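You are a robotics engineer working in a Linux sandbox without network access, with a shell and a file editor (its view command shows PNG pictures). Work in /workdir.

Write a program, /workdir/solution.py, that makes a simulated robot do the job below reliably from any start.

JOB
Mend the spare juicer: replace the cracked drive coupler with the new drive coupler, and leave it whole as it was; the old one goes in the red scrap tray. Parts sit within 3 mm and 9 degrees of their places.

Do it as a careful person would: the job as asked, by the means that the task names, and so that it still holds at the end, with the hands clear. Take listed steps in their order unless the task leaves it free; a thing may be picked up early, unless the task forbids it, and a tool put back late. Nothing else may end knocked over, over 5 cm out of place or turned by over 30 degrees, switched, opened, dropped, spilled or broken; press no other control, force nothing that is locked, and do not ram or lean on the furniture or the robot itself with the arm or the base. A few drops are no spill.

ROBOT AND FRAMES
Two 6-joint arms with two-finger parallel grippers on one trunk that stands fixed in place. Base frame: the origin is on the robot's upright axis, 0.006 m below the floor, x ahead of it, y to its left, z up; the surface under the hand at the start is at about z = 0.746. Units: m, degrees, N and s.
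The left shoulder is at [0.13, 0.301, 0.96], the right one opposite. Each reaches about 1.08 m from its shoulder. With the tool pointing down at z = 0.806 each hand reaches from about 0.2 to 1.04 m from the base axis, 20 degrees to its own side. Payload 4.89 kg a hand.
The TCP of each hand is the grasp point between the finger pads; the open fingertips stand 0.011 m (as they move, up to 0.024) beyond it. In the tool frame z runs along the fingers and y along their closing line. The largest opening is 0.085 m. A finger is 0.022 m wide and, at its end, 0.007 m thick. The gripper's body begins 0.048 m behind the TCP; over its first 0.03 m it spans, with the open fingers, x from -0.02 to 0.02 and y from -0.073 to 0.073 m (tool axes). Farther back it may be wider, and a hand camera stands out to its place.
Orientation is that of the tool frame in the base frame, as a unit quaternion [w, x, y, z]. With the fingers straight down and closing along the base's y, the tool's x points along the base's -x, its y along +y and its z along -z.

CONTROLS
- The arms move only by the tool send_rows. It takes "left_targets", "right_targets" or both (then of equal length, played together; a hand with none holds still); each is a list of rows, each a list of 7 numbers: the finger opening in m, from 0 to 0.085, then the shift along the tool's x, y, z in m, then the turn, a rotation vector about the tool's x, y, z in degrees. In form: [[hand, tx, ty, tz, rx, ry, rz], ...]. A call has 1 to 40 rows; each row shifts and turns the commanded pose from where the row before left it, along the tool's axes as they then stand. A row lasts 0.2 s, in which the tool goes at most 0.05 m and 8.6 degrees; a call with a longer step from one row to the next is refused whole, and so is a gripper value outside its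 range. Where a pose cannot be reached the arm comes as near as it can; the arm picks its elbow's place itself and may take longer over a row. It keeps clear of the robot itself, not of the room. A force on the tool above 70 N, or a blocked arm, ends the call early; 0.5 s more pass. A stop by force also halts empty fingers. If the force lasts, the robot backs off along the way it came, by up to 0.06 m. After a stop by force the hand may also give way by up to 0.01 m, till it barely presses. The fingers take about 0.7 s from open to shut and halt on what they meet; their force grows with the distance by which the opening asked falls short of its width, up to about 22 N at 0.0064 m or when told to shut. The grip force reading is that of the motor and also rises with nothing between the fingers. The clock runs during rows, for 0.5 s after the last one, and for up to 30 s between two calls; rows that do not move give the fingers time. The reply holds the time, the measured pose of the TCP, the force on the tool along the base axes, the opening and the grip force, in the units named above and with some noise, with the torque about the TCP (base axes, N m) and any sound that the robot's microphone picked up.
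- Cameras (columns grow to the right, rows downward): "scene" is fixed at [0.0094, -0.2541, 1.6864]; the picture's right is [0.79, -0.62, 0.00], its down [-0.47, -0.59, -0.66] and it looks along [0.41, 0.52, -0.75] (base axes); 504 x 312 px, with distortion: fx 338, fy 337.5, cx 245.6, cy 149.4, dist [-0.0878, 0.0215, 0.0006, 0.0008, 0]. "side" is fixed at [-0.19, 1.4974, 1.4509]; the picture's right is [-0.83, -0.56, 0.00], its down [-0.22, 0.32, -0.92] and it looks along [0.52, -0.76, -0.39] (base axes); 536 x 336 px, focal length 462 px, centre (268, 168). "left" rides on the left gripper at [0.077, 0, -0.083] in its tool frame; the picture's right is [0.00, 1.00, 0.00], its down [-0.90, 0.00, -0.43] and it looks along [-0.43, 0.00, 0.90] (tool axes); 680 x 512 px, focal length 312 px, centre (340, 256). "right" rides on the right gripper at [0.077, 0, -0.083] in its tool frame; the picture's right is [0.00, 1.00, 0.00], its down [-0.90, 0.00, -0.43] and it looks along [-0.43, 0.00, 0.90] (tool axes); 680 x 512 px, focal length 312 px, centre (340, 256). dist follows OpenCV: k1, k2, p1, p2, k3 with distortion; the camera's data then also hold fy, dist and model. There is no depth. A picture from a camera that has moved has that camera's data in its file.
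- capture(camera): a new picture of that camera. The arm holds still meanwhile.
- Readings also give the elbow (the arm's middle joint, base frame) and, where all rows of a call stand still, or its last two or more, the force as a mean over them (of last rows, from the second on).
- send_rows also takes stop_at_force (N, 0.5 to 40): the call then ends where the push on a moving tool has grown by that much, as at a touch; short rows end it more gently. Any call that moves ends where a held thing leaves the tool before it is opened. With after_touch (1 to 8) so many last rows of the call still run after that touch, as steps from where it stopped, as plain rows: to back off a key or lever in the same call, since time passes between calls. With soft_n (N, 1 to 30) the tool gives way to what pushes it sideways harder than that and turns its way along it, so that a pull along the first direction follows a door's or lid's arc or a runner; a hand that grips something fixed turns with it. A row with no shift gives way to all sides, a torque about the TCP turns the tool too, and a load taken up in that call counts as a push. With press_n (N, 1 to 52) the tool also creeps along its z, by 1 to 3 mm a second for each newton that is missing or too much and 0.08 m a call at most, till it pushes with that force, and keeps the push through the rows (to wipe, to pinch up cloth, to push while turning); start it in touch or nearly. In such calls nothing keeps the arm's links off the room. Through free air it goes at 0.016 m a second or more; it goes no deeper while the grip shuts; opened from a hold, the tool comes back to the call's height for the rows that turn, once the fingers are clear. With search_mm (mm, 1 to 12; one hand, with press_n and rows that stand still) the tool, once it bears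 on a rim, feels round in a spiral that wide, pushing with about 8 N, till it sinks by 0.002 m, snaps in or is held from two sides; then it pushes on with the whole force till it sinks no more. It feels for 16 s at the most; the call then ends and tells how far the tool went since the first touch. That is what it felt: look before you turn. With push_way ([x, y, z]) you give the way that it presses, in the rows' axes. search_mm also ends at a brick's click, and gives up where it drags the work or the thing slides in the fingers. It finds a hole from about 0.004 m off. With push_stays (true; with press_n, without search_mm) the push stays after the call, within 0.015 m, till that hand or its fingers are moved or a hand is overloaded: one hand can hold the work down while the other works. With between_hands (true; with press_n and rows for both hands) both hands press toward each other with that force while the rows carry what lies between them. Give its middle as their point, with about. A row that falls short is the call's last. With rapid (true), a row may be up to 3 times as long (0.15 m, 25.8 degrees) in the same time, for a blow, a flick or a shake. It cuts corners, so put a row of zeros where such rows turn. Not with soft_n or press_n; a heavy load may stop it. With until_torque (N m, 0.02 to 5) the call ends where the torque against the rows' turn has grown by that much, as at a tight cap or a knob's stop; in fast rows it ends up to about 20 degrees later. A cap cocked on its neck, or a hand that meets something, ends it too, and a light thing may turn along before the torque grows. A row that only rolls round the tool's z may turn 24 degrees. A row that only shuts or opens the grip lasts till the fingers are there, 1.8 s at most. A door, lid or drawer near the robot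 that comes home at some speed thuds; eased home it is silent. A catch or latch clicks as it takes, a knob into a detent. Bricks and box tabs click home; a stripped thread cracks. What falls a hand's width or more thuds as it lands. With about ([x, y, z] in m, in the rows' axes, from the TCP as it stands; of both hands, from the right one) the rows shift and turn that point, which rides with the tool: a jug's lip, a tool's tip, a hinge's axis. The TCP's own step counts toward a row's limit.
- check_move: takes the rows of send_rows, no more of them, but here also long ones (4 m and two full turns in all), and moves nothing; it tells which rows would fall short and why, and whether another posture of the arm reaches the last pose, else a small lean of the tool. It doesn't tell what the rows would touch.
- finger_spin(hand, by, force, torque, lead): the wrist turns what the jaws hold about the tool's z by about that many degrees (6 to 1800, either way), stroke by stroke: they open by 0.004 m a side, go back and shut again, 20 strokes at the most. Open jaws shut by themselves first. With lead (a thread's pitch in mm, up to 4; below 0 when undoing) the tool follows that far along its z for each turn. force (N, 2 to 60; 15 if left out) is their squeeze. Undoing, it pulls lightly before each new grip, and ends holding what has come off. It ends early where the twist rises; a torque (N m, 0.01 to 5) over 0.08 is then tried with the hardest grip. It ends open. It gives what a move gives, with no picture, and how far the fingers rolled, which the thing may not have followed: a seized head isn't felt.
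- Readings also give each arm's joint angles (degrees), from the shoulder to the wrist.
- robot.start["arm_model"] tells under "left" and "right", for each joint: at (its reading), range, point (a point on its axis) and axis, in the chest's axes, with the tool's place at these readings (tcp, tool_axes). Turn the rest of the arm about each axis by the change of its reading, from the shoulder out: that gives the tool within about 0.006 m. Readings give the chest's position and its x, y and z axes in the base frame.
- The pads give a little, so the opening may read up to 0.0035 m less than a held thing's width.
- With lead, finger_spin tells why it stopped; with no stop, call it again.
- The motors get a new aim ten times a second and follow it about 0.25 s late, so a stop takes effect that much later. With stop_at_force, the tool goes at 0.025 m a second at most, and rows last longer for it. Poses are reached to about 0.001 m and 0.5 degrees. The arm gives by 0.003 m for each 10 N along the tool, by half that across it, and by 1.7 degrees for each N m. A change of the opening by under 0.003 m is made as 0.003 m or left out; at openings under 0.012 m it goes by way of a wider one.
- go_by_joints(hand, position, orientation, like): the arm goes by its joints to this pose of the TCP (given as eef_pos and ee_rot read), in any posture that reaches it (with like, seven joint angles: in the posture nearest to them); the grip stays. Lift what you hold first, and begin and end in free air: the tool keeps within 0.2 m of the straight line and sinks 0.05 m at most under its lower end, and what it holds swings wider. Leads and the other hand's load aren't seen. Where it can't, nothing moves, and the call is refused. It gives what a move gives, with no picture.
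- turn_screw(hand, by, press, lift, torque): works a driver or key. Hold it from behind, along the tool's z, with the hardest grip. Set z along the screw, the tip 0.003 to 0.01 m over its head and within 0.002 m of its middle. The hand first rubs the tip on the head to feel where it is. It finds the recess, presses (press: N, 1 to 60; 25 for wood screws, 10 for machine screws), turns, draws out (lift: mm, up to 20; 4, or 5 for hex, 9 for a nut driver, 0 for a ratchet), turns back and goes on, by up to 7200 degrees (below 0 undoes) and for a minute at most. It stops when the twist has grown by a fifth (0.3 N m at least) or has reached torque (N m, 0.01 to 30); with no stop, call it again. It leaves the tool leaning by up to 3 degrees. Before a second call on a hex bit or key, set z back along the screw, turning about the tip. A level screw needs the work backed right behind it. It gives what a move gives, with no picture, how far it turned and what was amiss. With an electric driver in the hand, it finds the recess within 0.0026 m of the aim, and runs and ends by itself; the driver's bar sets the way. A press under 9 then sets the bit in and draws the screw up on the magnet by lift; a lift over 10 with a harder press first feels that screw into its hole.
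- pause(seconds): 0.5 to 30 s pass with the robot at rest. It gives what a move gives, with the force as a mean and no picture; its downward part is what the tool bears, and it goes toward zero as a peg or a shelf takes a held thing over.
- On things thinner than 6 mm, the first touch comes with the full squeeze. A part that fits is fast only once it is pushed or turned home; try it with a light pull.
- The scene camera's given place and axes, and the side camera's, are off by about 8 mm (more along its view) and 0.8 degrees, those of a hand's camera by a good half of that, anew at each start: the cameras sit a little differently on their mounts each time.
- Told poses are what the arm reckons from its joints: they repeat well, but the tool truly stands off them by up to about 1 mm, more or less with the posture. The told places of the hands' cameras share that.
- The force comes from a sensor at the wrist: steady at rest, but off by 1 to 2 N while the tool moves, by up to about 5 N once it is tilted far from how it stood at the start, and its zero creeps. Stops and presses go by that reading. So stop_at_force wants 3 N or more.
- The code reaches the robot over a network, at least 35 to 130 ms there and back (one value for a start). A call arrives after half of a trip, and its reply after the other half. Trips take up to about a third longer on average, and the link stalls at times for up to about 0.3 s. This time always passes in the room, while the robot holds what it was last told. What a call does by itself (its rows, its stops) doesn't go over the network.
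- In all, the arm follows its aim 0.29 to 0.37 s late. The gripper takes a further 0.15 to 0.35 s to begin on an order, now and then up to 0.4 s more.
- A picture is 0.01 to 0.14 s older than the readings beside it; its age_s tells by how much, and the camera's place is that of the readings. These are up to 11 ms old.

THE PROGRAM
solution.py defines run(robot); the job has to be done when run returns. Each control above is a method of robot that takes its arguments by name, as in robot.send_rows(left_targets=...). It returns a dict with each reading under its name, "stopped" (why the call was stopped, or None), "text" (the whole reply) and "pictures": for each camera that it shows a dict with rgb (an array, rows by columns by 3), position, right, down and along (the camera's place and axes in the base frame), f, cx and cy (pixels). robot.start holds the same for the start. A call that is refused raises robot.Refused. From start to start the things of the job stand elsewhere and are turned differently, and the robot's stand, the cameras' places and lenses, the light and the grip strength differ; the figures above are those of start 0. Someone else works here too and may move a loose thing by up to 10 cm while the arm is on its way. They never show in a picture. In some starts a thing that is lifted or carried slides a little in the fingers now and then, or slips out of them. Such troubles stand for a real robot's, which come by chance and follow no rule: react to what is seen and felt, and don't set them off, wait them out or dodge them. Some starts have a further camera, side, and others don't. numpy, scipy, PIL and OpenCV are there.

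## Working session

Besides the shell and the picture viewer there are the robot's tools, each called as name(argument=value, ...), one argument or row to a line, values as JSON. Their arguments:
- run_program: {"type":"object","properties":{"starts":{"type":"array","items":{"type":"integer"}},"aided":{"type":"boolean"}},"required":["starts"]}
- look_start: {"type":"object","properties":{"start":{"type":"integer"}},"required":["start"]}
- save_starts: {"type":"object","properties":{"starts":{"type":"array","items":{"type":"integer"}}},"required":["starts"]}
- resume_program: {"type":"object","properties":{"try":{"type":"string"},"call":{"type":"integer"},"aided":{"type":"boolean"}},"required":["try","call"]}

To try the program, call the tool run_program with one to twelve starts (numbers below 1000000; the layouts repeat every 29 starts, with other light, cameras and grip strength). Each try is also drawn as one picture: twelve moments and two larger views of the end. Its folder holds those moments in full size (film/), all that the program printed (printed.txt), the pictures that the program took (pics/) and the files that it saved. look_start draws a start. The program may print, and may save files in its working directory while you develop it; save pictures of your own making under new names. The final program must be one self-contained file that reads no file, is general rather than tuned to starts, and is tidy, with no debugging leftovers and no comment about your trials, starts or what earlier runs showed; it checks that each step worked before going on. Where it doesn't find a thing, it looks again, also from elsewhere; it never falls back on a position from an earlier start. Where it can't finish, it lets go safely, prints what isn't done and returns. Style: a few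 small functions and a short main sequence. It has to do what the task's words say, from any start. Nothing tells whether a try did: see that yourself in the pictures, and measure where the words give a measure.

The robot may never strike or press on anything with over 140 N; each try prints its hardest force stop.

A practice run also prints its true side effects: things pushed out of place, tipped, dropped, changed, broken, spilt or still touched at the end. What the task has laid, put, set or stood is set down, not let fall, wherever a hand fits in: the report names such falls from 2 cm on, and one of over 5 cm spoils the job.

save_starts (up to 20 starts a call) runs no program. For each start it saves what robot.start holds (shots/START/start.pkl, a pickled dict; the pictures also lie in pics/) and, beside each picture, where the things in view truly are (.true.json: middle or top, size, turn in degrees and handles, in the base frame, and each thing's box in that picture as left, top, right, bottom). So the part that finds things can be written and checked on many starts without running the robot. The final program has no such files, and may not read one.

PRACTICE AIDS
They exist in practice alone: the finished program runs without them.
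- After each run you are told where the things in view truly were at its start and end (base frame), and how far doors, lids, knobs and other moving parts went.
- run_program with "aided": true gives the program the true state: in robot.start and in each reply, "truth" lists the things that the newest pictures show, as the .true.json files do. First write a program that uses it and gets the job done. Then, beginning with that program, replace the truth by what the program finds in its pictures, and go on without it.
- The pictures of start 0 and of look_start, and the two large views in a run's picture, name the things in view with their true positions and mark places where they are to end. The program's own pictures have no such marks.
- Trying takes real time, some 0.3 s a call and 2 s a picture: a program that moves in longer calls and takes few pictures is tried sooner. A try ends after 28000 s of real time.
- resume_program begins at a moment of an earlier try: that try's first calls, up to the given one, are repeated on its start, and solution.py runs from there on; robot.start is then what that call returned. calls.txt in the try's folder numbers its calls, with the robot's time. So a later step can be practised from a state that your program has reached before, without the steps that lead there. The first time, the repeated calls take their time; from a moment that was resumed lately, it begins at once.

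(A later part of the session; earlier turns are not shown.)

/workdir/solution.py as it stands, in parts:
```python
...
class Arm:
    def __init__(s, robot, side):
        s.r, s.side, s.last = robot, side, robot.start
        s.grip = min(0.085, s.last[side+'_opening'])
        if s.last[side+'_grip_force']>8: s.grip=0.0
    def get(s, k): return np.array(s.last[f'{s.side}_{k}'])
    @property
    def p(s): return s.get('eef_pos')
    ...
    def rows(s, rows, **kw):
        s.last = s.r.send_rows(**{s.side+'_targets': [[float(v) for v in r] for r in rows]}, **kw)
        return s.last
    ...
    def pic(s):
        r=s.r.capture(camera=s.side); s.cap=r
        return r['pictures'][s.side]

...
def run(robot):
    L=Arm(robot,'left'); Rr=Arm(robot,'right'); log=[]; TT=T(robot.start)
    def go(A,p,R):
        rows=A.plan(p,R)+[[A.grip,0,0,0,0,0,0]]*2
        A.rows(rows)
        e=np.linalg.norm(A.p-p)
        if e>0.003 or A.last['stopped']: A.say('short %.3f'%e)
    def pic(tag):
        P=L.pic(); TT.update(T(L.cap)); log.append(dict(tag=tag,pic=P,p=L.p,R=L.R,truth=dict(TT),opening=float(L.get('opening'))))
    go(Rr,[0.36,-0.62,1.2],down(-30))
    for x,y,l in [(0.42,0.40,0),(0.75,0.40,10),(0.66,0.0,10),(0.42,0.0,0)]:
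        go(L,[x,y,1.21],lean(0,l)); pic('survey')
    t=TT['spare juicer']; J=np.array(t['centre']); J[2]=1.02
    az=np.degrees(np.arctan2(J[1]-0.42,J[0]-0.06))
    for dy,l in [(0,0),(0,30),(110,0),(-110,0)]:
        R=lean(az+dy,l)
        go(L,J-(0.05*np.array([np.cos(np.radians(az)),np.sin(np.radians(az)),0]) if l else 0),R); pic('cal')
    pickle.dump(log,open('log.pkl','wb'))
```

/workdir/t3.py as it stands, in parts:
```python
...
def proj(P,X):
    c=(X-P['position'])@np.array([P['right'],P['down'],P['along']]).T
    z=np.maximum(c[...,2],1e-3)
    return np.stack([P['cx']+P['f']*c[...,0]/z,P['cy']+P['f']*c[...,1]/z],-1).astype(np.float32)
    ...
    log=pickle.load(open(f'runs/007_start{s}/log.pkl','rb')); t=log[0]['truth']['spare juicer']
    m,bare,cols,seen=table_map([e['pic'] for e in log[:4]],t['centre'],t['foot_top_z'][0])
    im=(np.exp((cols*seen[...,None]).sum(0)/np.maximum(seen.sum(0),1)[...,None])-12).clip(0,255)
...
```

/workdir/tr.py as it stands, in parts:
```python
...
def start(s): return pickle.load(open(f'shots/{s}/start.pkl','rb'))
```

View /workdir/pics/m.png

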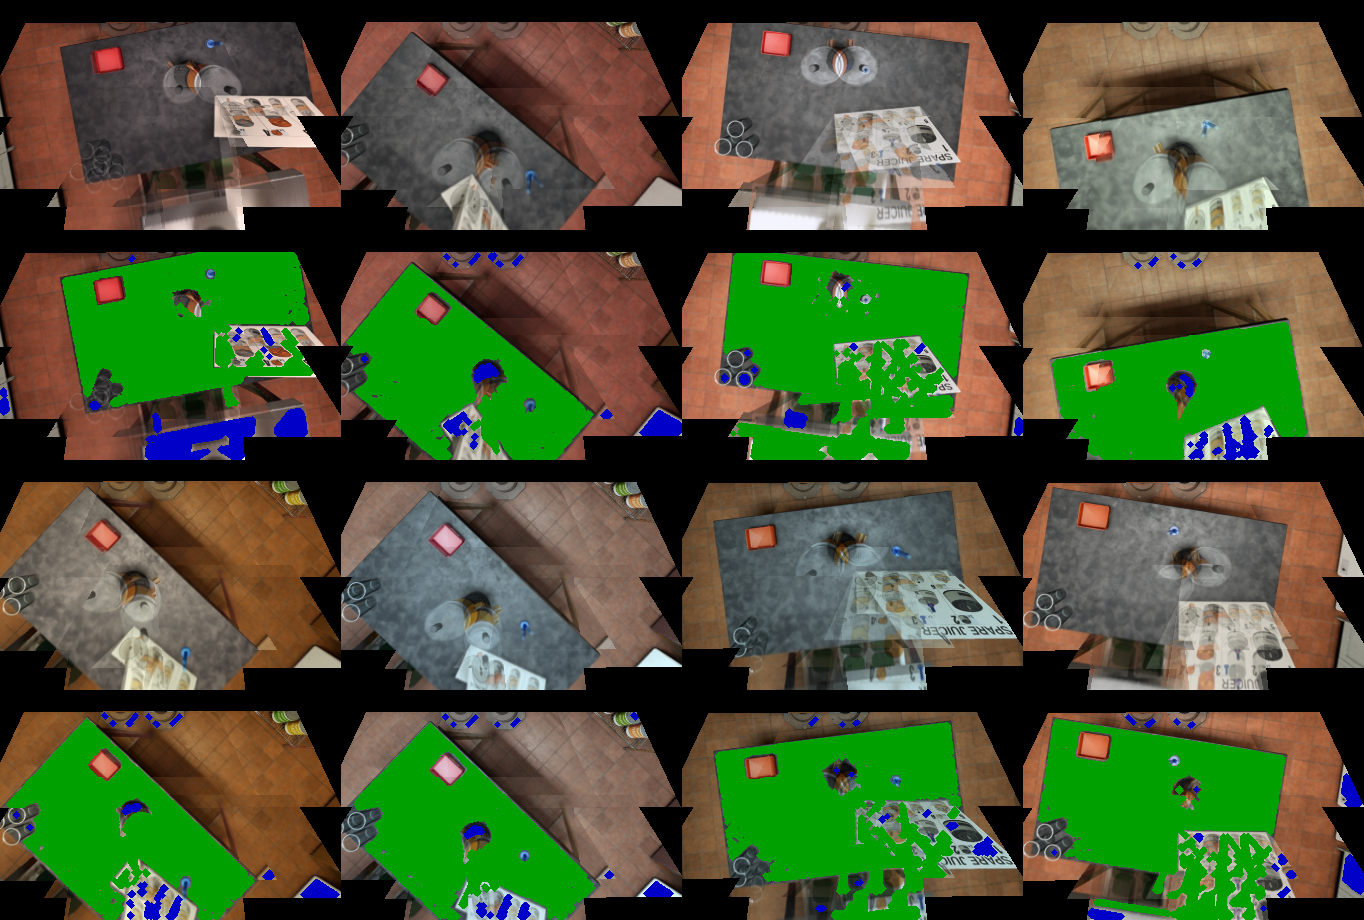

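```bash
cd /workdir && cat > aided.py <<'E'
import numpy as np, cv2, pickle
from scipy import ndimage as ndi
from scipy.spatial.transform import Rotation as Rot
OUT=open('out.txt','w')
def say(*a): print(*a,file=OUT,flush=True)
np.set_printoptions(precision=4,suppress=True,linewidth=200)
def pose(p=(0,0,0),yaw=0.0):
    T=np.eye(4); T[:3,:3]=Rot.from_euler('z',yaw,degrees=True).as_matrix(); T[:3,3]=p; return T
FLIP=np.diag([1.,-1,-1,1])
def up(h): return pose((0,0,h))
def yaw_of(T): return np.degrees(np.arctan2(T[1,0],T[0,0]))
def wrap(a,period=360): return (a+period/2)%period-period/2
SH=np.array([0.06,0.42,0.96])
def bearing(p): return np.degrees(np.arctan2(p[1]-SH[1],p[0]-SH[0]))
def stretch(x,y,z,lean=0.0):
    s,c=np.sin(np.radians(lean)),np.cos(np.radians(lean))
    out=np.sqrt(np.maximum((np.hypot(x-SH[0],y-SH[1])-0.242*s)**2-0.134**2,0))-0.1*c
    return np.hypot(out,z+0.242*c-0.1*s-SH[2])
def leaned(T):
    l=next((a for a in range(0,46) if stretch(*T[:3,3],a)<0.81),45)
    b=np.radians(bearing(T[:3,3])); T=T.copy()
    T[:3,:3]=Rot.from_rotvec(l*np.array([np.sin(b),-np.cos(b),0]),degrees=True).as_matrix()@T[:3,:3]
    return T
class Arm:
    def __init__(s, robot, side):
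        s.r, s.side, s.last, s.grip = robot, side, robot.start, 0.085
    def get(s, k): return np.array(s.last[f'{s.side}_{k}'])
    @property
    def T(s):
        T=pose(s.get('eef_pos')); T[:3,:3]=Rot.from_quat(np.roll(s.get('ee_rot'),-1)).as_matrix(); return T
    def rows(s, rows, **kw):
        for i in range(0,len(rows),40):
            s.last = s.r.send_rows(**{s.side+'_targets': [[s.grip]+[float(v) for v in r] for r in rows[i:i+40]]}, **kw)
            if s.last['stopped']: break
    def move(s,*goals,step=0.04,rest=1,tag='move',**kw):
        A=s.T; rows=[]
        for B in goals:
            d=B[:3,3]-A[:3,3]; rv=Rot.from_matrix(A[:3,:3].T@B[:3,:3]).as_rotvec()
            n=int(max(1,np.ceil(np.linalg.norm(d)/step),np.ceil(np.degrees(np.linalg.norm(rv))/8)))
            rows+=[[*((A[:3,:3]@Rot.from_rotvec(rv*i/n).as_matrix()).T@d/n),*np.degrees(rv/n)] for i in range(n)]; A=B
        s.rows(rows+[[0]*6]*rest,**kw); s.say(tag+' err %s'%np.round(1000*(s.T-B)[:3,3],1))
    def fingers(s,w):
        s.grip=w; s.rows([[0]*6]); s.say('fingers')
    def say(s,m):
        say('  t%.0f'%s.last['time'],m,s.T[:3,3],'F',s.get('force'),'M',s.get('moment'),'o',s.get('opening'),s.get('grip_force'),(s.last['stopped'] or '')[:90],[l for l in s.last['text'].split('\n') if not l.startswith(('left','right','time','chest','stopped'))])
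CELL=0.005
GX,GY=np.meshgrid(np.arange(0.1,1.25,CELL),np.arange(-0.6,1.1,CELL),indexing='ij')
def proj(P,X):
    c=(X-P['position'])@np.array([P['right'],P['down'],P['along']]).T
    z=np.maximum(c[...,2],1e-3)
    return np.stack([P['cx']+P['f']*c[...,0]/z,P['cy']+P['f']*c[...,1]/z],-1).astype(np.float32)
def table_map(pics,J,z):
    X=np.dstack([GX,GY,np.full(GX.shape,z)])
    ring=abs(np.hypot(GX-J[0],GY-J[1])-0.13)<0.03
    cols=[];seen=[];busy=[]
    for P in pics:
        uv=proj(P,X); lg=np.log(cv2.GaussianBlur(P['rgb'].astype(np.float32),(0,0),1.2)+12)
        g=np.hypot(cv2.Sobel(lg,-1,1,0),cv2.Sobel(lg,-1,0,1)).max(2)/8
        ok=np.ones(g.shape,np.float32); ok[290:]=0; ok[290:470,240:420]=1
        cols.append(cv2.remap(lg,uv,None,cv2.INTER_LINEAR)); seen.append(cv2.remap(ok,uv,None,cv2.INTER_LINEAR)>0.99); busy.append(cv2.remap(cv2.dilate(g,np.ones((3,3))),uv,None,cv2.INTER_LINEAR))
    cols,seen,busy=map(np.array,(cols,seen,busy))
    chroma=cols-cols.mean(-1,keepdims=True)
    grey=np.median(chroma[seen&ring],0)
    like=seen&(np.linalg.norm(chroma-grey,axis=-1)<0.13)&(busy<0.06)
    bare=np.zeros(GX.shape,bool)
    for l in like:
        l=ndi.binary_opening(l,iterations=2)
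        bare|=ndi.binary_propagation(ndi.distance_transform_edt(l)*CELL>0.06,mask=l)
    lab,n=ndi.label(bare); return lab==np.bincount(lab[ring&bare]).argmax()
N=dict(cover='juicer cover',cone='reamer cone',strainer='pulp strainer',bowl='juicer bowl',old='cracked drive coupler',new='new drive coupler',tray='red scrap tray',base='spare juicer')
#            radius height grip_y grip_z open
G=dict(cover=(0.067,0.071,0,0.053,0.05),cone=(0.025,0.054,0,0.005,0.075),strainer=(0.068,0.034,0.062,0.007,0.032),bowl=(0.067,0.054,0.064,0.024,0.03),old=(0.021,0.064,0,0.026,0.035),new=(0.021,0.064,0,0.026,0.035))
def run(robot):
    log=[]
    try: job(robot,log)
    finally: pickle.dump(log,open('log.pkl','wb'))
def job(robot,log):
    L=Arm(robot,'left'); Rr=Arm(robot,'right'); TT={t['name']:t for t in robot.start['truth']}
    s=sum(TT[N[k]]['size'][1] for k in('base','bowl','strainer','cover'))/(0.1404+.162+.1358+.1339); z0=TT[N['base']]['foot_top_z'][0]
    def pic(tag,part=None):
        r=robot.capture(camera='left'); TT.update({t['name']:t for t in r['truth']})
        log.append(dict(tag=tag,part=part,pic=r['pictures']['left'],T=L.T,truth=dict(TT),opening=float(L.get('opening')),s=s,z0=z0)); return r['pictures']['left']
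    def true(k):
        t=TT[N[k]]; T=pose(t['centre'],t['yaw'])@pose((0,0.0145*s if k=='bowl' else 0,-t['size'][2]/2)); return T
    def see(k,tag):
        pic(tag,k); T=true(k); H=np.linalg.inv(L.T@FLIP)@T
        say(tag,k,T[:3,3],'yaw %.0f'%yaw_of(T),'tilt',TT[N[k]]['tilt'],'in hand',np.round(H[:3,3]*1000,1),'%.1f'%yaw_of(H)); return T
    def travel(T,z):
        A=L.T; z=max(z,A[2,3] if A[2,3]<1.06 else 0,T[2,3])
        L.move(leaned(up(max(0,z-A[2,3]))@pose(A[:3,3],yaw_of(A))@FLIP),leaned(up(z-T[2,3])@T),leaned(T),rest=2,tag='travel')
    Rr.move(pose([0.36,-0.62,1.2],150)@FLIP)
    pics=[]
    for x,y,l in [(0.42,0.40,0),(0.42,0.0,0),(0.66,0.0,10),(0.75,0.40,10)]:
        T=pose([x,y,1.21],180)@FLIP; T[:3,:3]=Rot.from_euler('y',-l,degrees=True).as_matrix()@T[:3,:3]
        L.move(T,rest=2); pics.append(pic('survey'))
    J=true('base'); az=bearing(J[:3,3]); top=z0+0.222*s
    for dy,l in [(100,0),(0,30),(-100,0)]:
        T=pose([*J[:2,3],top+0.045],az+180+dy)@pose((0.05 if l else 0,0,0)); T[:3,:3]=T[:3,:3]@Rot.from_euler('y',l,degrees=True).as_matrix()
        L.move(T@FLIP,rest=2); pic('cal')
    bare=table_map(pics,J[:3,3],z0); room=ndi.distance_transform_edt(bare)*CELL
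    dist=lambda p:np.hypot(GX-p[0],GY-p[1])
    free=np.minimum(dist(J[:3,3])-0.1,dist(true('new')[:3,3])-0.05); spots={}
    for k in('bowl','strainer','cover','cone'):
        cost=dist(J[:3,3])+5*np.maximum(0.15-room,0)+100*(room<G[k][0]+0.025)+100*(free<0.125)+100*(stretch(GX,GY,1.03)>(0.74 if G[k][2] else 0.8))+100*(GX<0.3)
        i=np.unravel_index(cost.argmin(),cost.shape); spots[k]=(GX[i],GY[i],z0); free=np.minimum(free,dist(spots[k])-G[k][0]*s); say('spot',k,spots[k],cost[i])
    def grip(k): return pose((0,G[k][2]*s,G[k][3]*s+(0.021 if k=='cone' else 0.024)))@FLIP
    def look(k,T,top):
        L.grip=0.085; travel(pose(T[:3,3],yaw_of(T))@up(G[k][1]*s+0.04)@FLIP,top+0.04); return see(k,'look')
    def take(k,T,top,lift):
        yaw=yaw_of(T); T=look(k,T,top)
        if k in('new','old'): T=pose(T[:3,3],yaw+wrap(yaw_of(T)-yaw,90))
        g=T@grip(k); L.grip=G[k][4]
        far=stretch(*g[:3,3]+[0,0,0.03])>0.81 and k=='new'
        if far: g=leaned(up(0.05)@pose(T[:3,3],bearing(T[:3,3])+180)@grip(k)); g=up(-0.05)@g
        L.move(up((G[k][1]-G[k][3])*s+0.012)@g); L.move(g,step=0.005,stop_at_force=8,tag='down'); L.fingers(0)
        see(k,'gripped')
        if k=='old':
            for i in range(6):
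                L.rows([[0,0,-0.004,0,0,0]]); L.say('pull'); 
            pic('pull'); say(TT[N['base']],TT[N['old']])
        L.move(up(0.04 if far else lift)@g,step=0.008,tag='lift'); H=np.linalg.inv(L.T)@see(k,'held')
        if far:
            P=pose(spots['fetch'],yaw_of(L.T@H)); L.move(up(0.1)@P@np.linalg.inv(H),up(0.01)@P@np.linalg.inv(H)); L.move(up(-0.02)@L.T,step=0.003,stop_at_force=4); L.fingers(0.04); L.move(up(0.07)@L.T)
            return take(k,pose(P[:3,3],bearing(P[:3,3])+180),top,lift)
        return H
    def put(k,H,P,top,gap,push=4):
        travel(up(gap)@P@np.linalg.inv(H),top+0.025+H[2,3])
        H=np.linalg.inv(L.T)@see(k,'held')
        g=P@np.linalg.inv(H)
        if k=='old': g=leaned(pose(g[:3,3],yaw_of(g))@FLIP)
        L.move(up(gap-0.006)@g); L.move(up(-0.012)@g,step=0.003,stop_at_force=push,tag='put'); say('short of seat %.1f'%(1000*(L.T-g)[2,3]))
        see(k,'down'); L.fingers(G[k][4]); L.move(up(0.06)@L.T,step=0.015); see(k,'left')
    tops=dict(cover=0.192,cone=0.166,strainer=0.158,bowl=0.158,old=0.114); seats={}
    cost=dist(true('new')[:3,3])+100*(room<0.05)+100*(free<0.09)+100*(stretch(GX,GY,0.95)>0.79); i=np.unravel_index(cost.argmin(),cost.shape); spots['fetch']=(GX[i],GY[i],z0)
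    feet=dict(cover=0.1507,cone=0.1376,strainer=0.1321,bowl=0.0936,old=0.0936,new=0.0936)
    for k in tops:
        J=true('base'); H=take(k,J@up(feet[k]*s),top,(tops[k]-feet[k])*s+0.015); top=z0+tops[k]*s
        if k=='old':
            t=true('tray'); P=pose(t[:3,3]+[0,0,0.004],bearing(t[:3,3])+180)@pose((0.015,0,0)); put(k,H,P,top,0.05)
        else: put(k,H,pose(spots[k],yaw_of(J)),top,0.02)
    tops['new']=0.114
    for k in('new','bowl','strainer','cone','cover'):
        top=z0+tops[k]*s; T=true(k)
        if k=='new': T=pose(T[:3,3],bearing(T[:3,3])+180)
        H=take(k,T,top,0.04); J=true('base')
        put(k,H,J@up(feet[k]*s),top,(tops[k]-feet[k])*s+0.012,30 if k=='new' else 8)
        T=look(k,J@up(feet[k]*s),0); E=np.linalg.inv(true('base')@up(feet[k]*s))@T
        print(k,np.round(E[:3,3]*1000),round(wrap(yaw_of(E),90)),TT[N[k]]['tilt'],end='; ')
E
cp aided.py solution.py
```

```text
(no output)
```

run_program(
  starts=[0,10,16],
  aided=true,
)

```text
start 0: the program crashed; ended at 118 s after 91 calls; force stops 0; side effects: none; picture: runs/008_start0/film.png
truly, at the start (base frame, m): spare juicer middle [0.472, 0.342, 0.804], turned -49.0 degrees; new drive coupler middle [0.322, 0.452, 0.778], turned 20.0 degrees; juicer bowl middle [0.461, 0.332, 0.867], turned -49.0 degrees; pulp strainer middle [0.472, 0.342, 0.895], turned -49.0 degrees; reamer cone middle [0.472, 0.342, 0.911], turned -49.0 degrees; juicer cover middle [0.472, 0.342, 0.933], turned -49.0 degrees; scrap tray top [0.404, -0.042, 0.751], turned -79.0 degrees; red scrap tray middle [0.404, -0.042, 0.762], turned -79.0 degrees; spare juicer leaflet middle [0.684, 0.702, 0.89], turned -90.0 degrees
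truly, at the end (base frame, m): spare juicer middle [0.472, 0.342, 0.804], turned -49.0 degrees; new drive coupler middle [0.322, 0.452, 0.778], turned 20.0 degrees; juicer bowl middle [0.461, 0.332, 0.867], turned -49.0 degrees; pulp strainer middle [0.472, 0.342, 0.895], turned -49.0 degrees; reamer cone middle [0.472, 0.342, 0.911], turned -49.0 degrees; juicer cover middle [0.472, 0.342, 0.933], turned -49.0 degrees; scrap tray top [0.404, -0.042, 0.751], turned -79.0 degrees; juice glass middle [0.896, -0.009, 0.793], turned -79.0 degrees; juice glass middle [0.826, -0.069, 0.793], turned -79.0 degrees; juice glass middle [0.913, -0.098, 0.793], turned -79.0 degrees
Traceback (most recent call last):
  File "solution.py", line 75, in run
    try: job(robot,log)
         ~~~^^^^^^^^^^^
  File "solution.py", line 137, in job
    J=true('base'); H=take(k,J@up(feet[k]*s),top,(tops[k]-feet[k])*s+0.015); top=z0+tops[k]*s
                      ~~~~^^^^^^^^^^^^^^^^^^^^^^^^^^^^^^^^^^^^^^^^^^^^^^^^^
  File "solution.py", line 110, in take
    yaw=yaw_of(T); T=look(k,T,top)
                     ~~~~^^^^^^^^^
  File "solution.py", line 108, in look
    L.grip=0.085; travel(pose(T[:3,3],yaw_of(T))@up(G[k][1]*s+0.04)@FLIP,top+0.04); return see(k,'look')
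                                                                                           ~~~^^^^^^^^^^
  File "solution.py", line 86, in see
    pic(tag,k); T=true(k); H=np.linalg.inv(L.T@FLIP)@T
                  ~~~~^^^
  File "solution.py", line 84, in true
    t=TT[N[k]]; T=pose(t['centre'],t['yaw'])@pose((0,0.0145*s if k=='bowl' else 0,-t['size'][2]/2)); return T
      ~~^^^^^^
KeyError: 'cracked drive coupler'

start 10: the program crashed; ended at 116 s after 91 calls; force stops 1, the hardest at 70 N; side effects: none; picture: runs/008_start10/film.png
truly, at the start (base frame, m): spare juicer middle [0.874, 0.195, 0.802], turned -64.0 degrees; new drive coupler middle [0.715, 0.318, 0.775], turned 49.0 degrees; juicer bowl middle [0.86, 0.188, 0.87], turned -64.0 degrees; pulp strainer middle [0.874, 0.195, 0.9], turned -64.0 degrees; reamer cone middle [0.874, 0.195, 0.917], turned -64.0 degrees; juicer cover middle [0.874, 0.195, 0.94], turned -64.0 degrees; scrap tray top [0.808, -0.201, 0.745], turned -80.0 degrees; red scrap tray middle [0.808, -0.201, 0.757], turned -80.0 degrees
truly, at the end (base frame, m): spare juicer middle [0.874, 0.195, 0.802], turned -64.0 degrees; new drive coupler middle [0.715, 0.318, 0.775], turned 49.0 degrees; juicer bowl middle [0.86, 0.188, 0.87], turned -64.0 degrees; pulp strainer middle [0.874, 0.195, 0.9], turned -64.0 degrees; reamer cone middle [0.874, 0.195, 0.917], turned -64.0 degrees; juicer cover middle [0.874, 0.195, 0.94], turned -64.0 degrees; scrap tray top [0.808, -0.201, 0.745], turned -80.0 degrees
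Traceback (most recent call last):
  File "solution.py", line 75, in run
    try: job(robot,log)
         ~~~^^^^^^^^^^^
  File "solution.py", line 137, in job
    J=true('base'); H=take(k,J@up(feet[k]*s),top,(tops[k]-feet[k])*s+0.015); top=z0+tops[k]*s
                      ~~~~^^^^^^^^^^^^^^^^^^^^^^^^^^^^^^^^^^^^^^^^^^^^^^^^^
  File "solution.py", line 110, in take
    yaw=yaw_of(T); T=look(k,T,top)
                     ~~~~^^^^^^^^^
  File "solution.py", line 108, in look
    L.grip=0.085; travel(pose(T[:3,3],yaw_of(T))@up(G[k][1]*s+0.04)@FLIP,top+0.04); return see(k,'look')
                                                                                           ~~~^^^^^^^^^^
  File "solution.py", line 86, in see
    pic(tag,k); T=true(k); H=np.linalg.inv(L.T@FLIP)@T
                  ~~~~^^^
  File "solution.py", line 84, in true
    t=TT[N[k]]; T=pose(t['centre'],t['yaw'])@pose((0,0.0145*s if k=='bowl' else 0,-t['size'][2]/2)); return T
      ~~^^^^^^
KeyError: 'cracked drive coupler'

start 16: the program ran to its end; ended at 320 s after 204 calls; force stops 0; side effects: none; picture: runs/008_start16/film.png
truly, at the start (base frame, m): spare juicer middle [0.724, 0.07, 0.796], turned -146.0 degrees; new drive coupler middle [1.057, 0.328, 0.769], turned -5.0 degrees; juicer bowl middle [0.715, 0.083, 0.864], turned -146.0 degrees; pulp strainer middle [0.724, 0.07, 0.894], turned -146.0 degrees; reamer cone middle [0.724, 0.07, 0.91], turned -146.0 degrees; juicer cover middle [0.724, 0.07, 0.933], turned -146.0 degrees; scrap tray top [0.471, -0.071, 0.739], turned -134.0 degrees; red scrap tray middle [0.471, -0.071, 0.751], turned -134.0 degrees; juice glass middle [0.695, -0.43, 0.784], turned -134.0 degrees
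truly, at the end (base frame, m): spare juicer middle [0.724, 0.07, 0.796], turned -146.0 degrees; new drive coupler middle [0.724, 0.07, 0.869], turned -146.0 degrees; juicer bowl middle [0.716, 0.083, 0.864], turned -146.0 degrees; pulp strainer middle [0.723, 0.07, 0.894], turned -146.0 degrees; reamer cone middle [0.724, 0.07, 0.911], turned -146.0 degrees; juicer cover middle [0.724, 0.07, 0.933], turned -146.0 degrees; cracked drive coupler middle [0.461, -0.06, 0.773], turned 130.0 degrees; scrap tray top [0.471, -0.071, 0.739], turned -134.0 degrees; red scrap tray middle [0.471, -0.071, 0.751], turned -134.0 degrees
new [-1.  1.  0.] 0 0; bowl [-1.  0.  0.] 0 0; strainer [ 1. -1.  0.] 0 0; cone [-0. -0.  1.] 0 0; cover [-0. -0. -0.] 0 0;
```

```bash
cd /workdir; sed -n 1,45p runs/008_start0/out.txt | cut -c1-200; echo; grep -n "stopped" runs/008_start10/out.txt | head -5 | cut -c1-260
```

```text
  t4 move err [-0.4  0.4  0.8] [ 0.3596 -0.6196  1.2008] F [-0.2 -0.1  0.5] M [ 0.03 -0.03  0.01] o 0.0852 0.0  []
  t6 move err [-0.8  0.  -0.1] [0.4192 0.4    1.2099] F [ 0.1  0.1 -0.1] M [0.01 0.03 0.  ] o 0.0852 0.1  []
  t10 move err [0.4 0.  0. ] [0.4204 0.     1.21  ] F [-0.1  0.7  0.2] M [-0.09  0.    0.  ] o 0.0852 0.0  []
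  t13 move err [ 0.1 -0.3 -0.4] [ 0.6601 -0.0003  1.2096] F [-0.4 -0.2  0. ] M [ 0.03 -0.06  0.  ] o 0.0852 0.0  []
  t16 move err [0.7 0.4 0.4] [0.7507 0.4004 1.2104] F [-0.4 -0.5  0.2] M [ 0.09 -0.07  0.01] o 0.0852 0.1  []
  t20 move err [ 0.5 -2.5 -0.5] [0.4725 0.3395 1.0125] F [0.2 0.3 0.1] M [-0.02  0.03  0.  ] o 0.0852 0.0  []
  t24 move err [ 0.2  0.6 -0.5] [0.4231 0.3519 1.0125] F [-0.3 -0.9  0.3] M [ 0.14 -0.06  0.05] o 0.0852 0.0  []
  t28 move err [-0.6 -0.3  0. ] [0.4714 0.3417 1.013 ] F [-0.4  0.7  0.3] M [-0.1  -0.06  0.  ] o 0.0852 0.1  []
spot bowl (np.float64(0.6950000000000005), np.float64(0.31000000000000083), 0.746) 0.22528426487440303
spot strainer (np.float64(0.5750000000000004), np.float64(0.10000000000000064), 0.746) 0.26300760445279864
spot cover (np.float64(0.3650000000000002), np.float64(0.625000000000001), 0.746) 0.30255247478743336
spot cone (np.float64(0.7700000000000006), np.float64(0.13000000000000067), 0.746) 0.36571573660426493
  t31 travel err [ 0.4 -0.2  4.3] [0.4724 0.3418 1.013 ] F [-0.4  0.  -0.2] M [ 0.02 -0.06  0.  ] o 0.0852 0.1  []
look cover [0.472  0.342  0.8975] yaw -49 tilt 0 in hand [  -0.4    0.1 -115.5] -61.5
  t33 move err [-0.1 -1.3  8.8] [0.4719 0.3407 1.0133] F [-0.4  0.5  0. ] M [-0.06 -0.05 -0.01] o 0.0504 0.0  []
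  t34 down err [ 0.1 -2.6 38.7] [0.4721 0.3394 1.0132] F [-0.1  0.9  0. ] M [-0.1  -0.01 -0.01] o 0.0504 0.1  []
  t36 fingers [0.4722 0.3394 1.0131] F [-0.3  0.4 -0.2] M [-0.03 -0.05 -0.01] o 0.0 17.7  []
gripped cover [0.472  0.342  0.8975] yaw -49 tilt 0 in hand [  -0.5    1.5 -115.6] -61.1
  t37 lift err [  0.   -3.8 -18. ] [0.472  0.3382 1.0128] F [-0.1  0.5 -0.2] M [-0.05  0.    0.  ] o 0.0 17.2  []
held cover [0.472  0.342  0.8975] yaw -49 tilt 0 in hand [   0.6    2.3 -115.3] -60.7
  t38 travel err [ 107.  -282.5  197.3] [0.472  0.3387 1.0786] F [ 0.   0.  -0.9] M [ 0.01 -0.01 -0.01] o 0.0 17.3  []
held cover [0.472  0.342  0.8975] yaw -49 tilt 0 in hand [   0.3    3.3 -181.1] -60.8
  t39 move err [ 105.8 -281.1  135.2] [0.4708 0.3406 1.0763] F [-0.1  0.1 -0.3] M [-0.01 -0.01  0.  ] o 0.0 17.7  []
  t44 put err [  98.2 -265.1  149.1] [0.4632 0.3566 1.0642] F [ 0.2 -0.5  0.6] M [0.07 0.05 0.  ] o 0.0 17.5  []
short of seat 137.1
down cover [0.472  0.342  0.8975] yaw -49 tilt 0 in hand [   4.4  -20.3 -166.3] -63.2
  t46 fingers [0.4632 0.3566 1.0642] F [ 0.  -0.3  0.6] M [0.05 0.01 0.01] o 0.0499 0.0  []
  t48 move err [-0.5  0.3  0.4] [0.4627 0.3569 1.1246] F [-0.3 -0.4 -0.2] M [ 0.06 -0.04 -0.01] o 0.0499 0.0  []
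left cover [0.472  0.342  0.8975] yaw -49 tilt 0 in hand [   4.7  -22.1 -226.7] -63.2
  t50 travel err [ -9.1  13.2 145.7] [0.4629 0.3552 1.1243] F [-0.5  0.5 -0.4] M [-0.05 -0.07 -0.03] o 0.0852 0.1  []
look cone [0.472 0.342 0.884] yaw -49 tilt 0 in hand [   5.2  -17.4 -240.1] -63.6
  t52 move err [ -9.2  11.6 152.3] [0.4628 0.3536 1.1233] F [-0.4  0.2  0. ] M [-0.01 -0.05  0.  ] o 0.0751 0.2  []
  t56 down err [ -4.7 -10.  176.7] [0.4673 0.332  1.0867] F [-0.1  0.7  0.1] M [-0.08  0.01  0.02] o 0.0751 0.1  []
  t58 fingers [0.4673 0.3321 1.0867] F [-0.2  0.5  0.4] M [-0.07  0.    0.01] o 0.0 17.6  []
gripped cone [0.472 0.342 0.884] yaw -49 tilt 0 in hand [   6.    -3.6 -202.9] -57.9
  t59 lift err [ -4.5 -11.2 132.2] [0.4675 0.3308 1.0856] F [-0.3  0.8  0.2] M [-0.09 -0.03  0.02] o 0.0 18.2  []
held cone [0.472 0.342 0.884] yaw -49 tilt 0 in hand [   6.    -2.2 -201.9] -57.9
  t60 travel err [-297.6  209.5  144.9] [0.4679 0.3283 1.1125] F [-0.4  0.6 -0.2] M [-0.08 -0.05  0.  ] o 0.0 17.7  []
held cone [0.472 0.342 0.884] yaw -49 tilt 0 in hand [   6.5    4.1 -228.8] -58.4
  t64 move err [-1.   0.4 -1.6] [0.7649 0.1167 0.9869] F [-0.8  0.5  0.4] M [-0.06 -0.09  0.  ] o 0.0 18.5  []
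  t66 put err [-0.1  0.4  0.4] [0.7658 0.1167 0.9629] F [0.  0.1 0.2] M [0.   0.   0.03] o 0.0 17.9  []
short of seat -11.6
down cone [0.472 0.342 0.884] yaw -49 tilt 0 in hand [-252.9  267.1  -89.4] -58.4
  t68 fingers [0.7658 0.1167 0.963 ] F [-0.3  0.1  0.5] M [ 0.   -0.03  0.02] o 0.0751 0.1  []
  t70 move err [ 0.   0.  -0.3] [0.7658 0.1167 1.0227] F [-0.1  0.3 -0.5] M [-0.02 -0.01 -0.02] o 0.0751 0.0  []

23:  t41 move err [19.8 45.5 31.6] [ 0.7157 -0.1819  0.7651] F [ 0.2 -0.2  1. ] M [ 0.01 -0.06 -0.01] o 0.0 53.0 stopped in row 8 (left hand): the force on the tool passed its limit at 70 N (the readings ['stops so far: 1, the hardest at 70 N']
24:  t42 put err [19.6 45.  57.6] [ 0.7155 -0.1824  0.7651] F [-0.5 -0.3  1.9] M [-0.04  0.   -0.02] o 0.0 53.2 stopped in row 2 (left hand): the force on the tool changed by as much as was asked; the c ['stops so far: 1, the hardest at 70 N']
```

```bash
cd /workdir && grep -v -E "^  t[0-9]+ (move|travel)" runs/008_start16/out.txt | sed 's/stopped in row.*//; s/ M \[[^]]*\]//; s/\[\]//' | tail -n +5 | cut -c1-170 | tail -95
```

```text
short of seat -0.8
down bowl [0.8236 0.2762 0.736 ] yaw -146 tilt 1 in hand [  0.2 -66.6 -50.8] 0.1
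  t122 fingers [0.8613 0.2204 0.7865] F [ 0.3 -0.1  0. ] o 0.03 0.0  
left bowl [0.8236 0.2762 0.735 ] yaw -146 tilt 0 in hand [   0.5  -68.3 -110.8] 0.2
look old [0.724 0.07  0.835] yaw -146 tilt 0 in hand [   0.2   -0.5 -108.1] 0.1
  t132 down err [ 0.5  0.1 -0.1] [0.7245 0.0701 0.8865] F [-0.3 -0.2  0.5] o 0.0353 0.2  
  t134 fingers [0.7244 0.0702 0.8865] F [-0.3  0.4  0.5] o 0.0161 61.6  
gripped old [0.724 0.07  0.835] yaw -146 tilt 0 in hand [  0.2   0.  -51.5] -0.2
  t135 pull [0.7244 0.0705 0.8887] F [-0.1 -0.3 -2.6] o 0.0161 61.6  
  t136 pull [0.7242 0.0703 0.8939] F [ 0.3 -0.3 -2.7] o 0.0161 61.5  
  t137 pull [0.7242 0.07   0.8984] F [-0.2  1.4 -2.7] o 0.0161 62.1  
  t138 pull [0.7242 0.0702 0.9029] F [-0.1 -0.3 -1.7] o 0.0161 61.7  
  t139 pull [0.7243 0.0701 0.9071] F [ 0.  -0.6 -0.4] o 0.0161 62.0  
  t140 pull [0.7242 0.0702 0.911 ] F [ 0.6 -0.5 -0.2] o 0.0161 61.5  
{'name': 'spare juicer', 'centre': [0.724, 0.07, 0.796], 'size': [0.149, 0.149, 0.121], 'yaw': -146.0, 'tilt': 0, 'foot_top_z': [0.735, 0.857]} {'name': 'cracked drive co
  t141 lift err [ 0.2 -0.6 -0.2] [0.7242 0.0694 0.923 ] F [-0.4 -0.7 -0.3] o 0.0161 61.1  
held old [0.724 0.069 0.871] yaw -146 tilt 1 in hand [  0.7   0.2 -52. ] 0.2
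held old [ 0.462 -0.059  0.789] yaw 130 tilt 1 in hand [  0.7  -0.3 -52.5] 0.1
  t151 put err [ 0.   0.1 10.9] [ 0.4614 -0.06    0.7914] F [0.4 0.  0.1] o 0.0161 61.9 
short of seat -1.1
down old [ 0.461 -0.06   0.739] yaw 130 tilt 0 in hand [  0.2   0.2 -52.4] 0.4
  t152 fingers [ 0.4614 -0.06    0.7914] F [ 0.4 -0.1 -0.5] o 0.0355 0.0  
left old [ 0.461 -0.06   0.739] yaw 130 tilt 0 in hand [   0.    -0.1 -112.5] 0.4
look new [1.057 0.328 0.735] yaw -5 tilt 0 in hand [ 39.9   1.4 -98.2] -179.8
  t165 down err [-0.3 -0.3  0.1] [1.0567 0.3277 0.7867] F [-0.8 -0.5  0.7] o 0.0348 0.1  
  t166 fingers [1.0567 0.3277 0.7865] F [-0.3 -0.9  0.4] o 0.0161 61.2  
gripped new [1.057 0.327 0.735] yaw -5 tilt 0 in hand [ 19.6   0.7 -47.6] -179.8
  t169 lift err [ 0.1  0.8 -0.3] [1.0571 0.3288 0.8263] F [-0.8 -0.3 -0.4] o 0.0161 61.4  
held new [1.057 0.328 0.775] yaw -5 tilt 0 in hand [ 19.9   0.8 -47.3] -179.8
  t174 fingers [0.9254 0.4063 0.7867] F [ 0.  -1.2  0.6] o 0.0403 0.0  
look new [0.925 0.406 0.735] yaw -5 tilt 0 in hand [  -0.9   -1.2 -108.3] 176.0
  t183 down err [0.3 0.  0.5] [0.9253 0.406  0.7871] F [-0.1 -0.2  0.4] o 0.0348 0.0  
  t185 fingers [0.9253 0.406  0.7872] F [-0.2 -0.7  0.2] o 0.0161 61.5  
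gripped new [0.925 0.406 0.735] yaw -5 tilt 0 in hand [  0.5   0.1 -52.2] -179.7
  t187 lift err [ 0.3  0.3 -0.6] [0.9253 0.4063 0.826 ] F [ 0.2 -0.3 -1. ] o 0.0161 62.0  
held new [0.925 0.406 0.774] yaw -5 tilt 1 in hand [  0.1   0.5 -52. ] 179.8
held new [0.724 0.07  0.871] yaw -146 tilt 1 in hand [  0.4   1.  -51.7] 179.6
  t198 put err [ 0.2  0.5 12.5] [0.724 0.07  0.887] F [-3.9  1.9 23.6] o 0.0161 62.1  
short of seat 0.5
down new [0.724 0.07  0.835] yaw -146 tilt 0 in hand [  0.3   0.2 -52. ] 179.7
  t200 fingers [0.7241 0.07   0.887 ] F [ 0.  -0.4  0.2] o 0.0355 0.1  
left new [0.725 0.07  0.835] yaw -146 tilt 0 in hand [   1.9    0.6 -100.3] 179.7
look new [0.725 0.07  0.835] yaw -146 tilt 0 in hand [  -1.5    0.9 -107.5] 0.1
look bowl [0.8236 0.2762 0.735 ] yaw -146 tilt 0 in hand [  0.3  -2.1 -97.1] 0.2
  t216 down err [ 0.2 -0.2 -0.3] [0.8618 0.2198 0.7842] F [ 0.6 -0.3  0.1] o 0.0305 0.1  
  t218 fingers [0.8619 0.2201 0.7851] F [ 0.7 -1.   2.4] o 0.0048 58.9  
gripped bowl [0.8246 0.2752 0.735 ] yaw -146 tilt 0 in hand [ -0.1 -66.  -50.9] -0.3
  t220 lift err [-0.1  0.  -0.1] [0.8615 0.22   0.8244] F [ 0.3 -0.4 -1.3] o 0.0048 58.8  
held bowl [0.8246 0.2752 0.773 ] yaw -146 tilt 2 in hand [ -0.3 -66.8 -50.9] -0.1
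held bowl [0.7216 0.0702 0.915 ] yaw -146 tilt 2 in hand [  0.4 -67.3 -51.2] -0.1
  t231 put err [ 0.5  0.4 10.7] [0.7625 0.0157 0.8855] F [-0.9  0.3  2. ] o 0.0048 59.0 
short of seat -1.3
down bowl [0.7246 0.0712 0.835 ] yaw -146 tilt 1 in hand [  0.3 -67.1 -50.7] -0.2
  t233 fingers [0.762  0.0148 0.8847] F [ 0.1 -0.2 -0.2] o 0.03 0.1  
left bowl [0.7246 0.0702 0.835 ] yaw -146 tilt 0 in hand [   0.4  -68.2 -109.5] 0.3
look bowl [0.7246 0.0702 0.835 ] yaw -146 tilt 0 in hand [ -0.2   0.3 -96.6] -0.3
look strainer [ 0.684 -0.154  0.735] yaw -146 tilt 0 in hand [ -0.9   0.  -76.9] 0.2
  t245 down err [-0.3 -0.1 -0.3] [ 0.7205 -0.2086  0.7661] F [0.  0.1 0.5] o 0.0317 0.0  
  t246 fingers [ 0.7202 -0.2084  0.7664] F [ 0.3 -0.2  1.1] o 0.012 62.5  
gripped strainer [ 0.684 -0.154  0.735] yaw -146 tilt 0 in hand [ -0.2 -65.2 -31.6] 0.2
  t249 lift err [ 0.8 -0.7 -0.1] [ 0.7216 -0.2092  0.8063] F [ 0.6 -0.6 -1.5] o 0.012 62.3  
held strainer [ 0.684 -0.156  0.775] yaw -145 tilt 1 in hand [  0.9 -65.3 -30.9] 0.6
held strainer [0.725 0.071 0.915] yaw -146 tilt 1 in hand [  0.1 -65.8 -32. ] 0.6
  t257 put err [-0.6  0.2 10.5] [0.7596 0.0154 0.9065] F [-0.4 -0.1  1. ] o 0.012 61.8 
short of seat -1.5
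down strainer [0.723 0.07  0.876] yaw -146 tilt 0 in hand [  0.5 -65.5 -30.9] 0.6
  t259 fingers [0.7595 0.0155 0.9066] F [-0.2 -0.3 -0.4] o 0.0319 0.1  
left strainer [0.723 0.07  0.876] yaw -146 tilt 0 in hand [  0.7 -66.3 -90.3] 0.6
look strainer [0.723 0.07  0.876] yaw -146 tilt 0 in hand [  1.1  -1.  -75.9] 0.2
look cone [ 0.355 -0.17   0.735] yaw -146 tilt 0 in hand [  0.5   0.3 -96.3] 0.0
  t272 down err [ 0.3 -0.7 -0. ] [ 0.3553 -0.1707  0.7613] F [ 0.1 -0.1  0.3] o 0.0749 0.1  
  t274 fingers [ 0.3553 -0.1708  0.7614] F [ 0.  -0.5  0.5] o 0.0535 60.7  
gripped cone [ 0.356 -0.171  0.735] yaw -146 tilt 0 in hand [ -0.4   0.5 -26.4] 0.0
  t276 lift err [-0.4  0.4  0.4] [ 0.3546 -0.1696  0.8017] F [-0.3 -0.2 -0.5] o 0.0535 61.4  
held cone [ 0.355 -0.169  0.775] yaw -146 tilt 0 in hand [ -0.6  -0.2 -26.7] 0.0
held cone [0.725 0.072 0.921] yaw -146 tilt 0 in hand [ -1.1   0.2 -26.2] 0.0
  t286 put err [ 0.8 -0.2 12. ] [0.7239 0.0695 0.9077] F [-0.5 -0.6  1.8] o 0.0535 60.8 
short of seat 0.0
down cone [0.724 0.069 0.881] yaw -146 tilt 0 in hand [  0.2   0.4 -26.7] 0.0
  t287 fingers [0.7225 0.0696 0.9075] F [ 0.  -0.5 -0.1] o 0.0751 0.1  
left cone [0.724 0.07  0.882] yaw -146 tilt 0 in hand [ -1.3   0.2 -85.6] 0.0
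look cone [0.724 0.07  0.882] yaw -146 tilt 0 in hand [  0.1  -0.4 -96.9] 0.0
look cover [ 0.525 -0.276  0.735] yaw -146 tilt 0 in hand [  -0.6   -0.5 -115.6] 0.0
  t300 down err [ 0.1  0.2 -0. ] [ 0.5251 -0.2758  0.8152] F [ 0.  -0.5  0. ] o 0.0504 0.0  
  t302 fingers [ 0.5251 -0.2758  0.8154] F [-0.4 -0.3  0.3] o 0.0257 61.9  
gripped cover [ 0.525 -0.276  0.735] yaw -146 tilt 0 in hand [ -0.1   0.2 -80.4] 0.0
  t304 lift err [-0.3  0.2 -0. ] [ 0.5247 -0.2758  0.8552] F [-0.3 -0.3 -1.3] o 0.0257 61.8  
held cover [ 0.524 -0.276  0.775] yaw -146 tilt 0 in hand [  0.4  -0.1 -80.2] 0.0
held cover [0.722 0.07  0.953] yaw -146 tilt 1 in hand [  0.5  -0.1 -80.6] -0.1
  t314 put err [ 0.2  0.2 11.7] [0.7244 0.0702 0.9757] F [ 0.  -0.3  0.7] o 0.0257 61.9 
short of seat -0.3
down cover [0.724 0.07  0.895] yaw -146 tilt 0 in hand [  0.8  -0.2 -80.7] -0.1
  t316 fingers [0.7244 0.0702 0.9757] F [-0.2  0.1 -0.2] o 0.0499 0.0  
left cover [0.724 0.07  0.895] yaw -146 tilt 0 in hand [   0.4    0.2 -140.5] -0.1
look cover [0.724 0.07  0.895] yaw -146 tilt 0 in hand [  -0.6    0.9 -116. ] 0.0
```

```bash
cd /workdir && python3 - <<'E'
s=open('aided.py').read()
a=s.index("        A=s.T; rows=[]"); b=s.index("        s.rows(rows+[[0]*6]*rest")
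s=s[:a]+'''        A=s.T; rows=[]
        for B in goals:
            a,b=unpack(A),unpack(B); d=b-a
            n=int(max(1,np.ceil(np.linalg.norm(d[:3])/step),np.ceil(np.linalg.norm(d[3:])/7.5)))
            for i in range(1,n+1):
                C=pack(a+d*i/n); D=np.linalg.inv(A)@C; A=C
                rows.append([*D[:3,3],*Rot.from_matrix(D[:3,:3]).as_rotvec(degrees=True)])
'''+s[b:]
s=s.replace("class Arm:",'''def unpack(T):
    H=T@FLIP; sw=Rot.align_vectors([H[:3,2]],[[0,0,1]])[0]; y=yaw_of(sw.inv().as_matrix()@H[:3,:3]); c=bearing(T[:3,3])+180
    return np.r_[T[:3,3],c+wrap(y-c),sw.as_rotvec(degrees=True)[:2]]
def pack(v):
    T=pose(v[:3],v[3]); T[:3,:3]=Rot.from_rotvec([v[4],v[5],0],degrees=True).as_matrix()@T[:3,:3]; return T@FLIP
class Arm:''')
s=s.replace("s.say(tag+' err %s'%np.round(1000*(s.T-B)[:3,3],1))","s.say(tag+' err %s'%np.round(1000*(s.T-B)[:3,3],1))\n        if not kw and np.linalg.norm((s.T-B)[:3,3])>0.008 or s.last['stopped'] and not kw: raise RuntimeError(tag+' short: '+str(s.last['stopped']))")
s=s.replace("    finally: pickle","    except RuntimeError as e:\n        print(e); robot.pause(seconds=2); robot.capture(camera='scene'); [say(t) for t in robot.capture(camera='left')['truth']]\n    finally: pickle")
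s=s.replace("'%.1f'%yaw_of(H)); return T","'%.1f'%yaw_of(H))\n        if tag=='held' and L.get('opening')<0.002: raise RuntimeError('lost '+k)\n        return T")
open('aided.py','w').write(s)
E
cp aided.py solution.py
cat > summ.py <<'E'
import sys,re,glob,pickle,numpy as np
for d in sorted(glob.glob(f'runs/{sys.argv[1]}_*')):
    L=open(d+'/out.txt').read().split('\n')
    pull=[float(re.search(r'F \[([^]]*)\]',l)[1].split()[2]) for l in L if ' pull ' in l]
    gf=[l.split(' o ')[1].split()[1] for l in L if ' pull ' in l][:1]
    print(d,'pull',pull,'grip',gf,'short',[l.split()[-1] for l in L if l.startswith('short')])
    last={}
    for l in L:
        m=re.match(r'(gripped|held|down) (\w+) .*tilt (\d+) in hand \[([^]]*)\] (\S+)',l)
        if m:
            v=np.array(m[4].split()+[m[5],m[3]],float)
            if m[1]!='gripped':
                e=v-last[m[2]]; e[3]=(e[3]+180)%360-180
                if abs(e).max()>2.5: print('    slide',m[1],m[2],np.round(e,1))
            last[m[2]]=v
        if re.search(r"\['",l): print('   ',l[:30],l[l.index("['"):][:150])
    log=pickle.load(open(d+'/log.pkl','rb'))
    for a,b in zip(log,log[1:]):
        for n,t in b['truth'].items():
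            if n in a['truth'] and 'centre' in t and 'glass' not in n and np.linalg.norm(np.array(t['centre'])-a['truth'][n]['centre'])>0.004 and not (b['tag'] in('held','down','pull') and {'old':'cracked',None:'cracked'}.get(b['part'],b['part']) in n):
                print('    moved',n,a['tag'],a['part'],'->',b['tag'],b['part'],a['truth'][n]['centre'],a['truth'][n]['yaw'],t['centre'],t['yaw'],t['tilt'])
E
```

```text
(no output)
```

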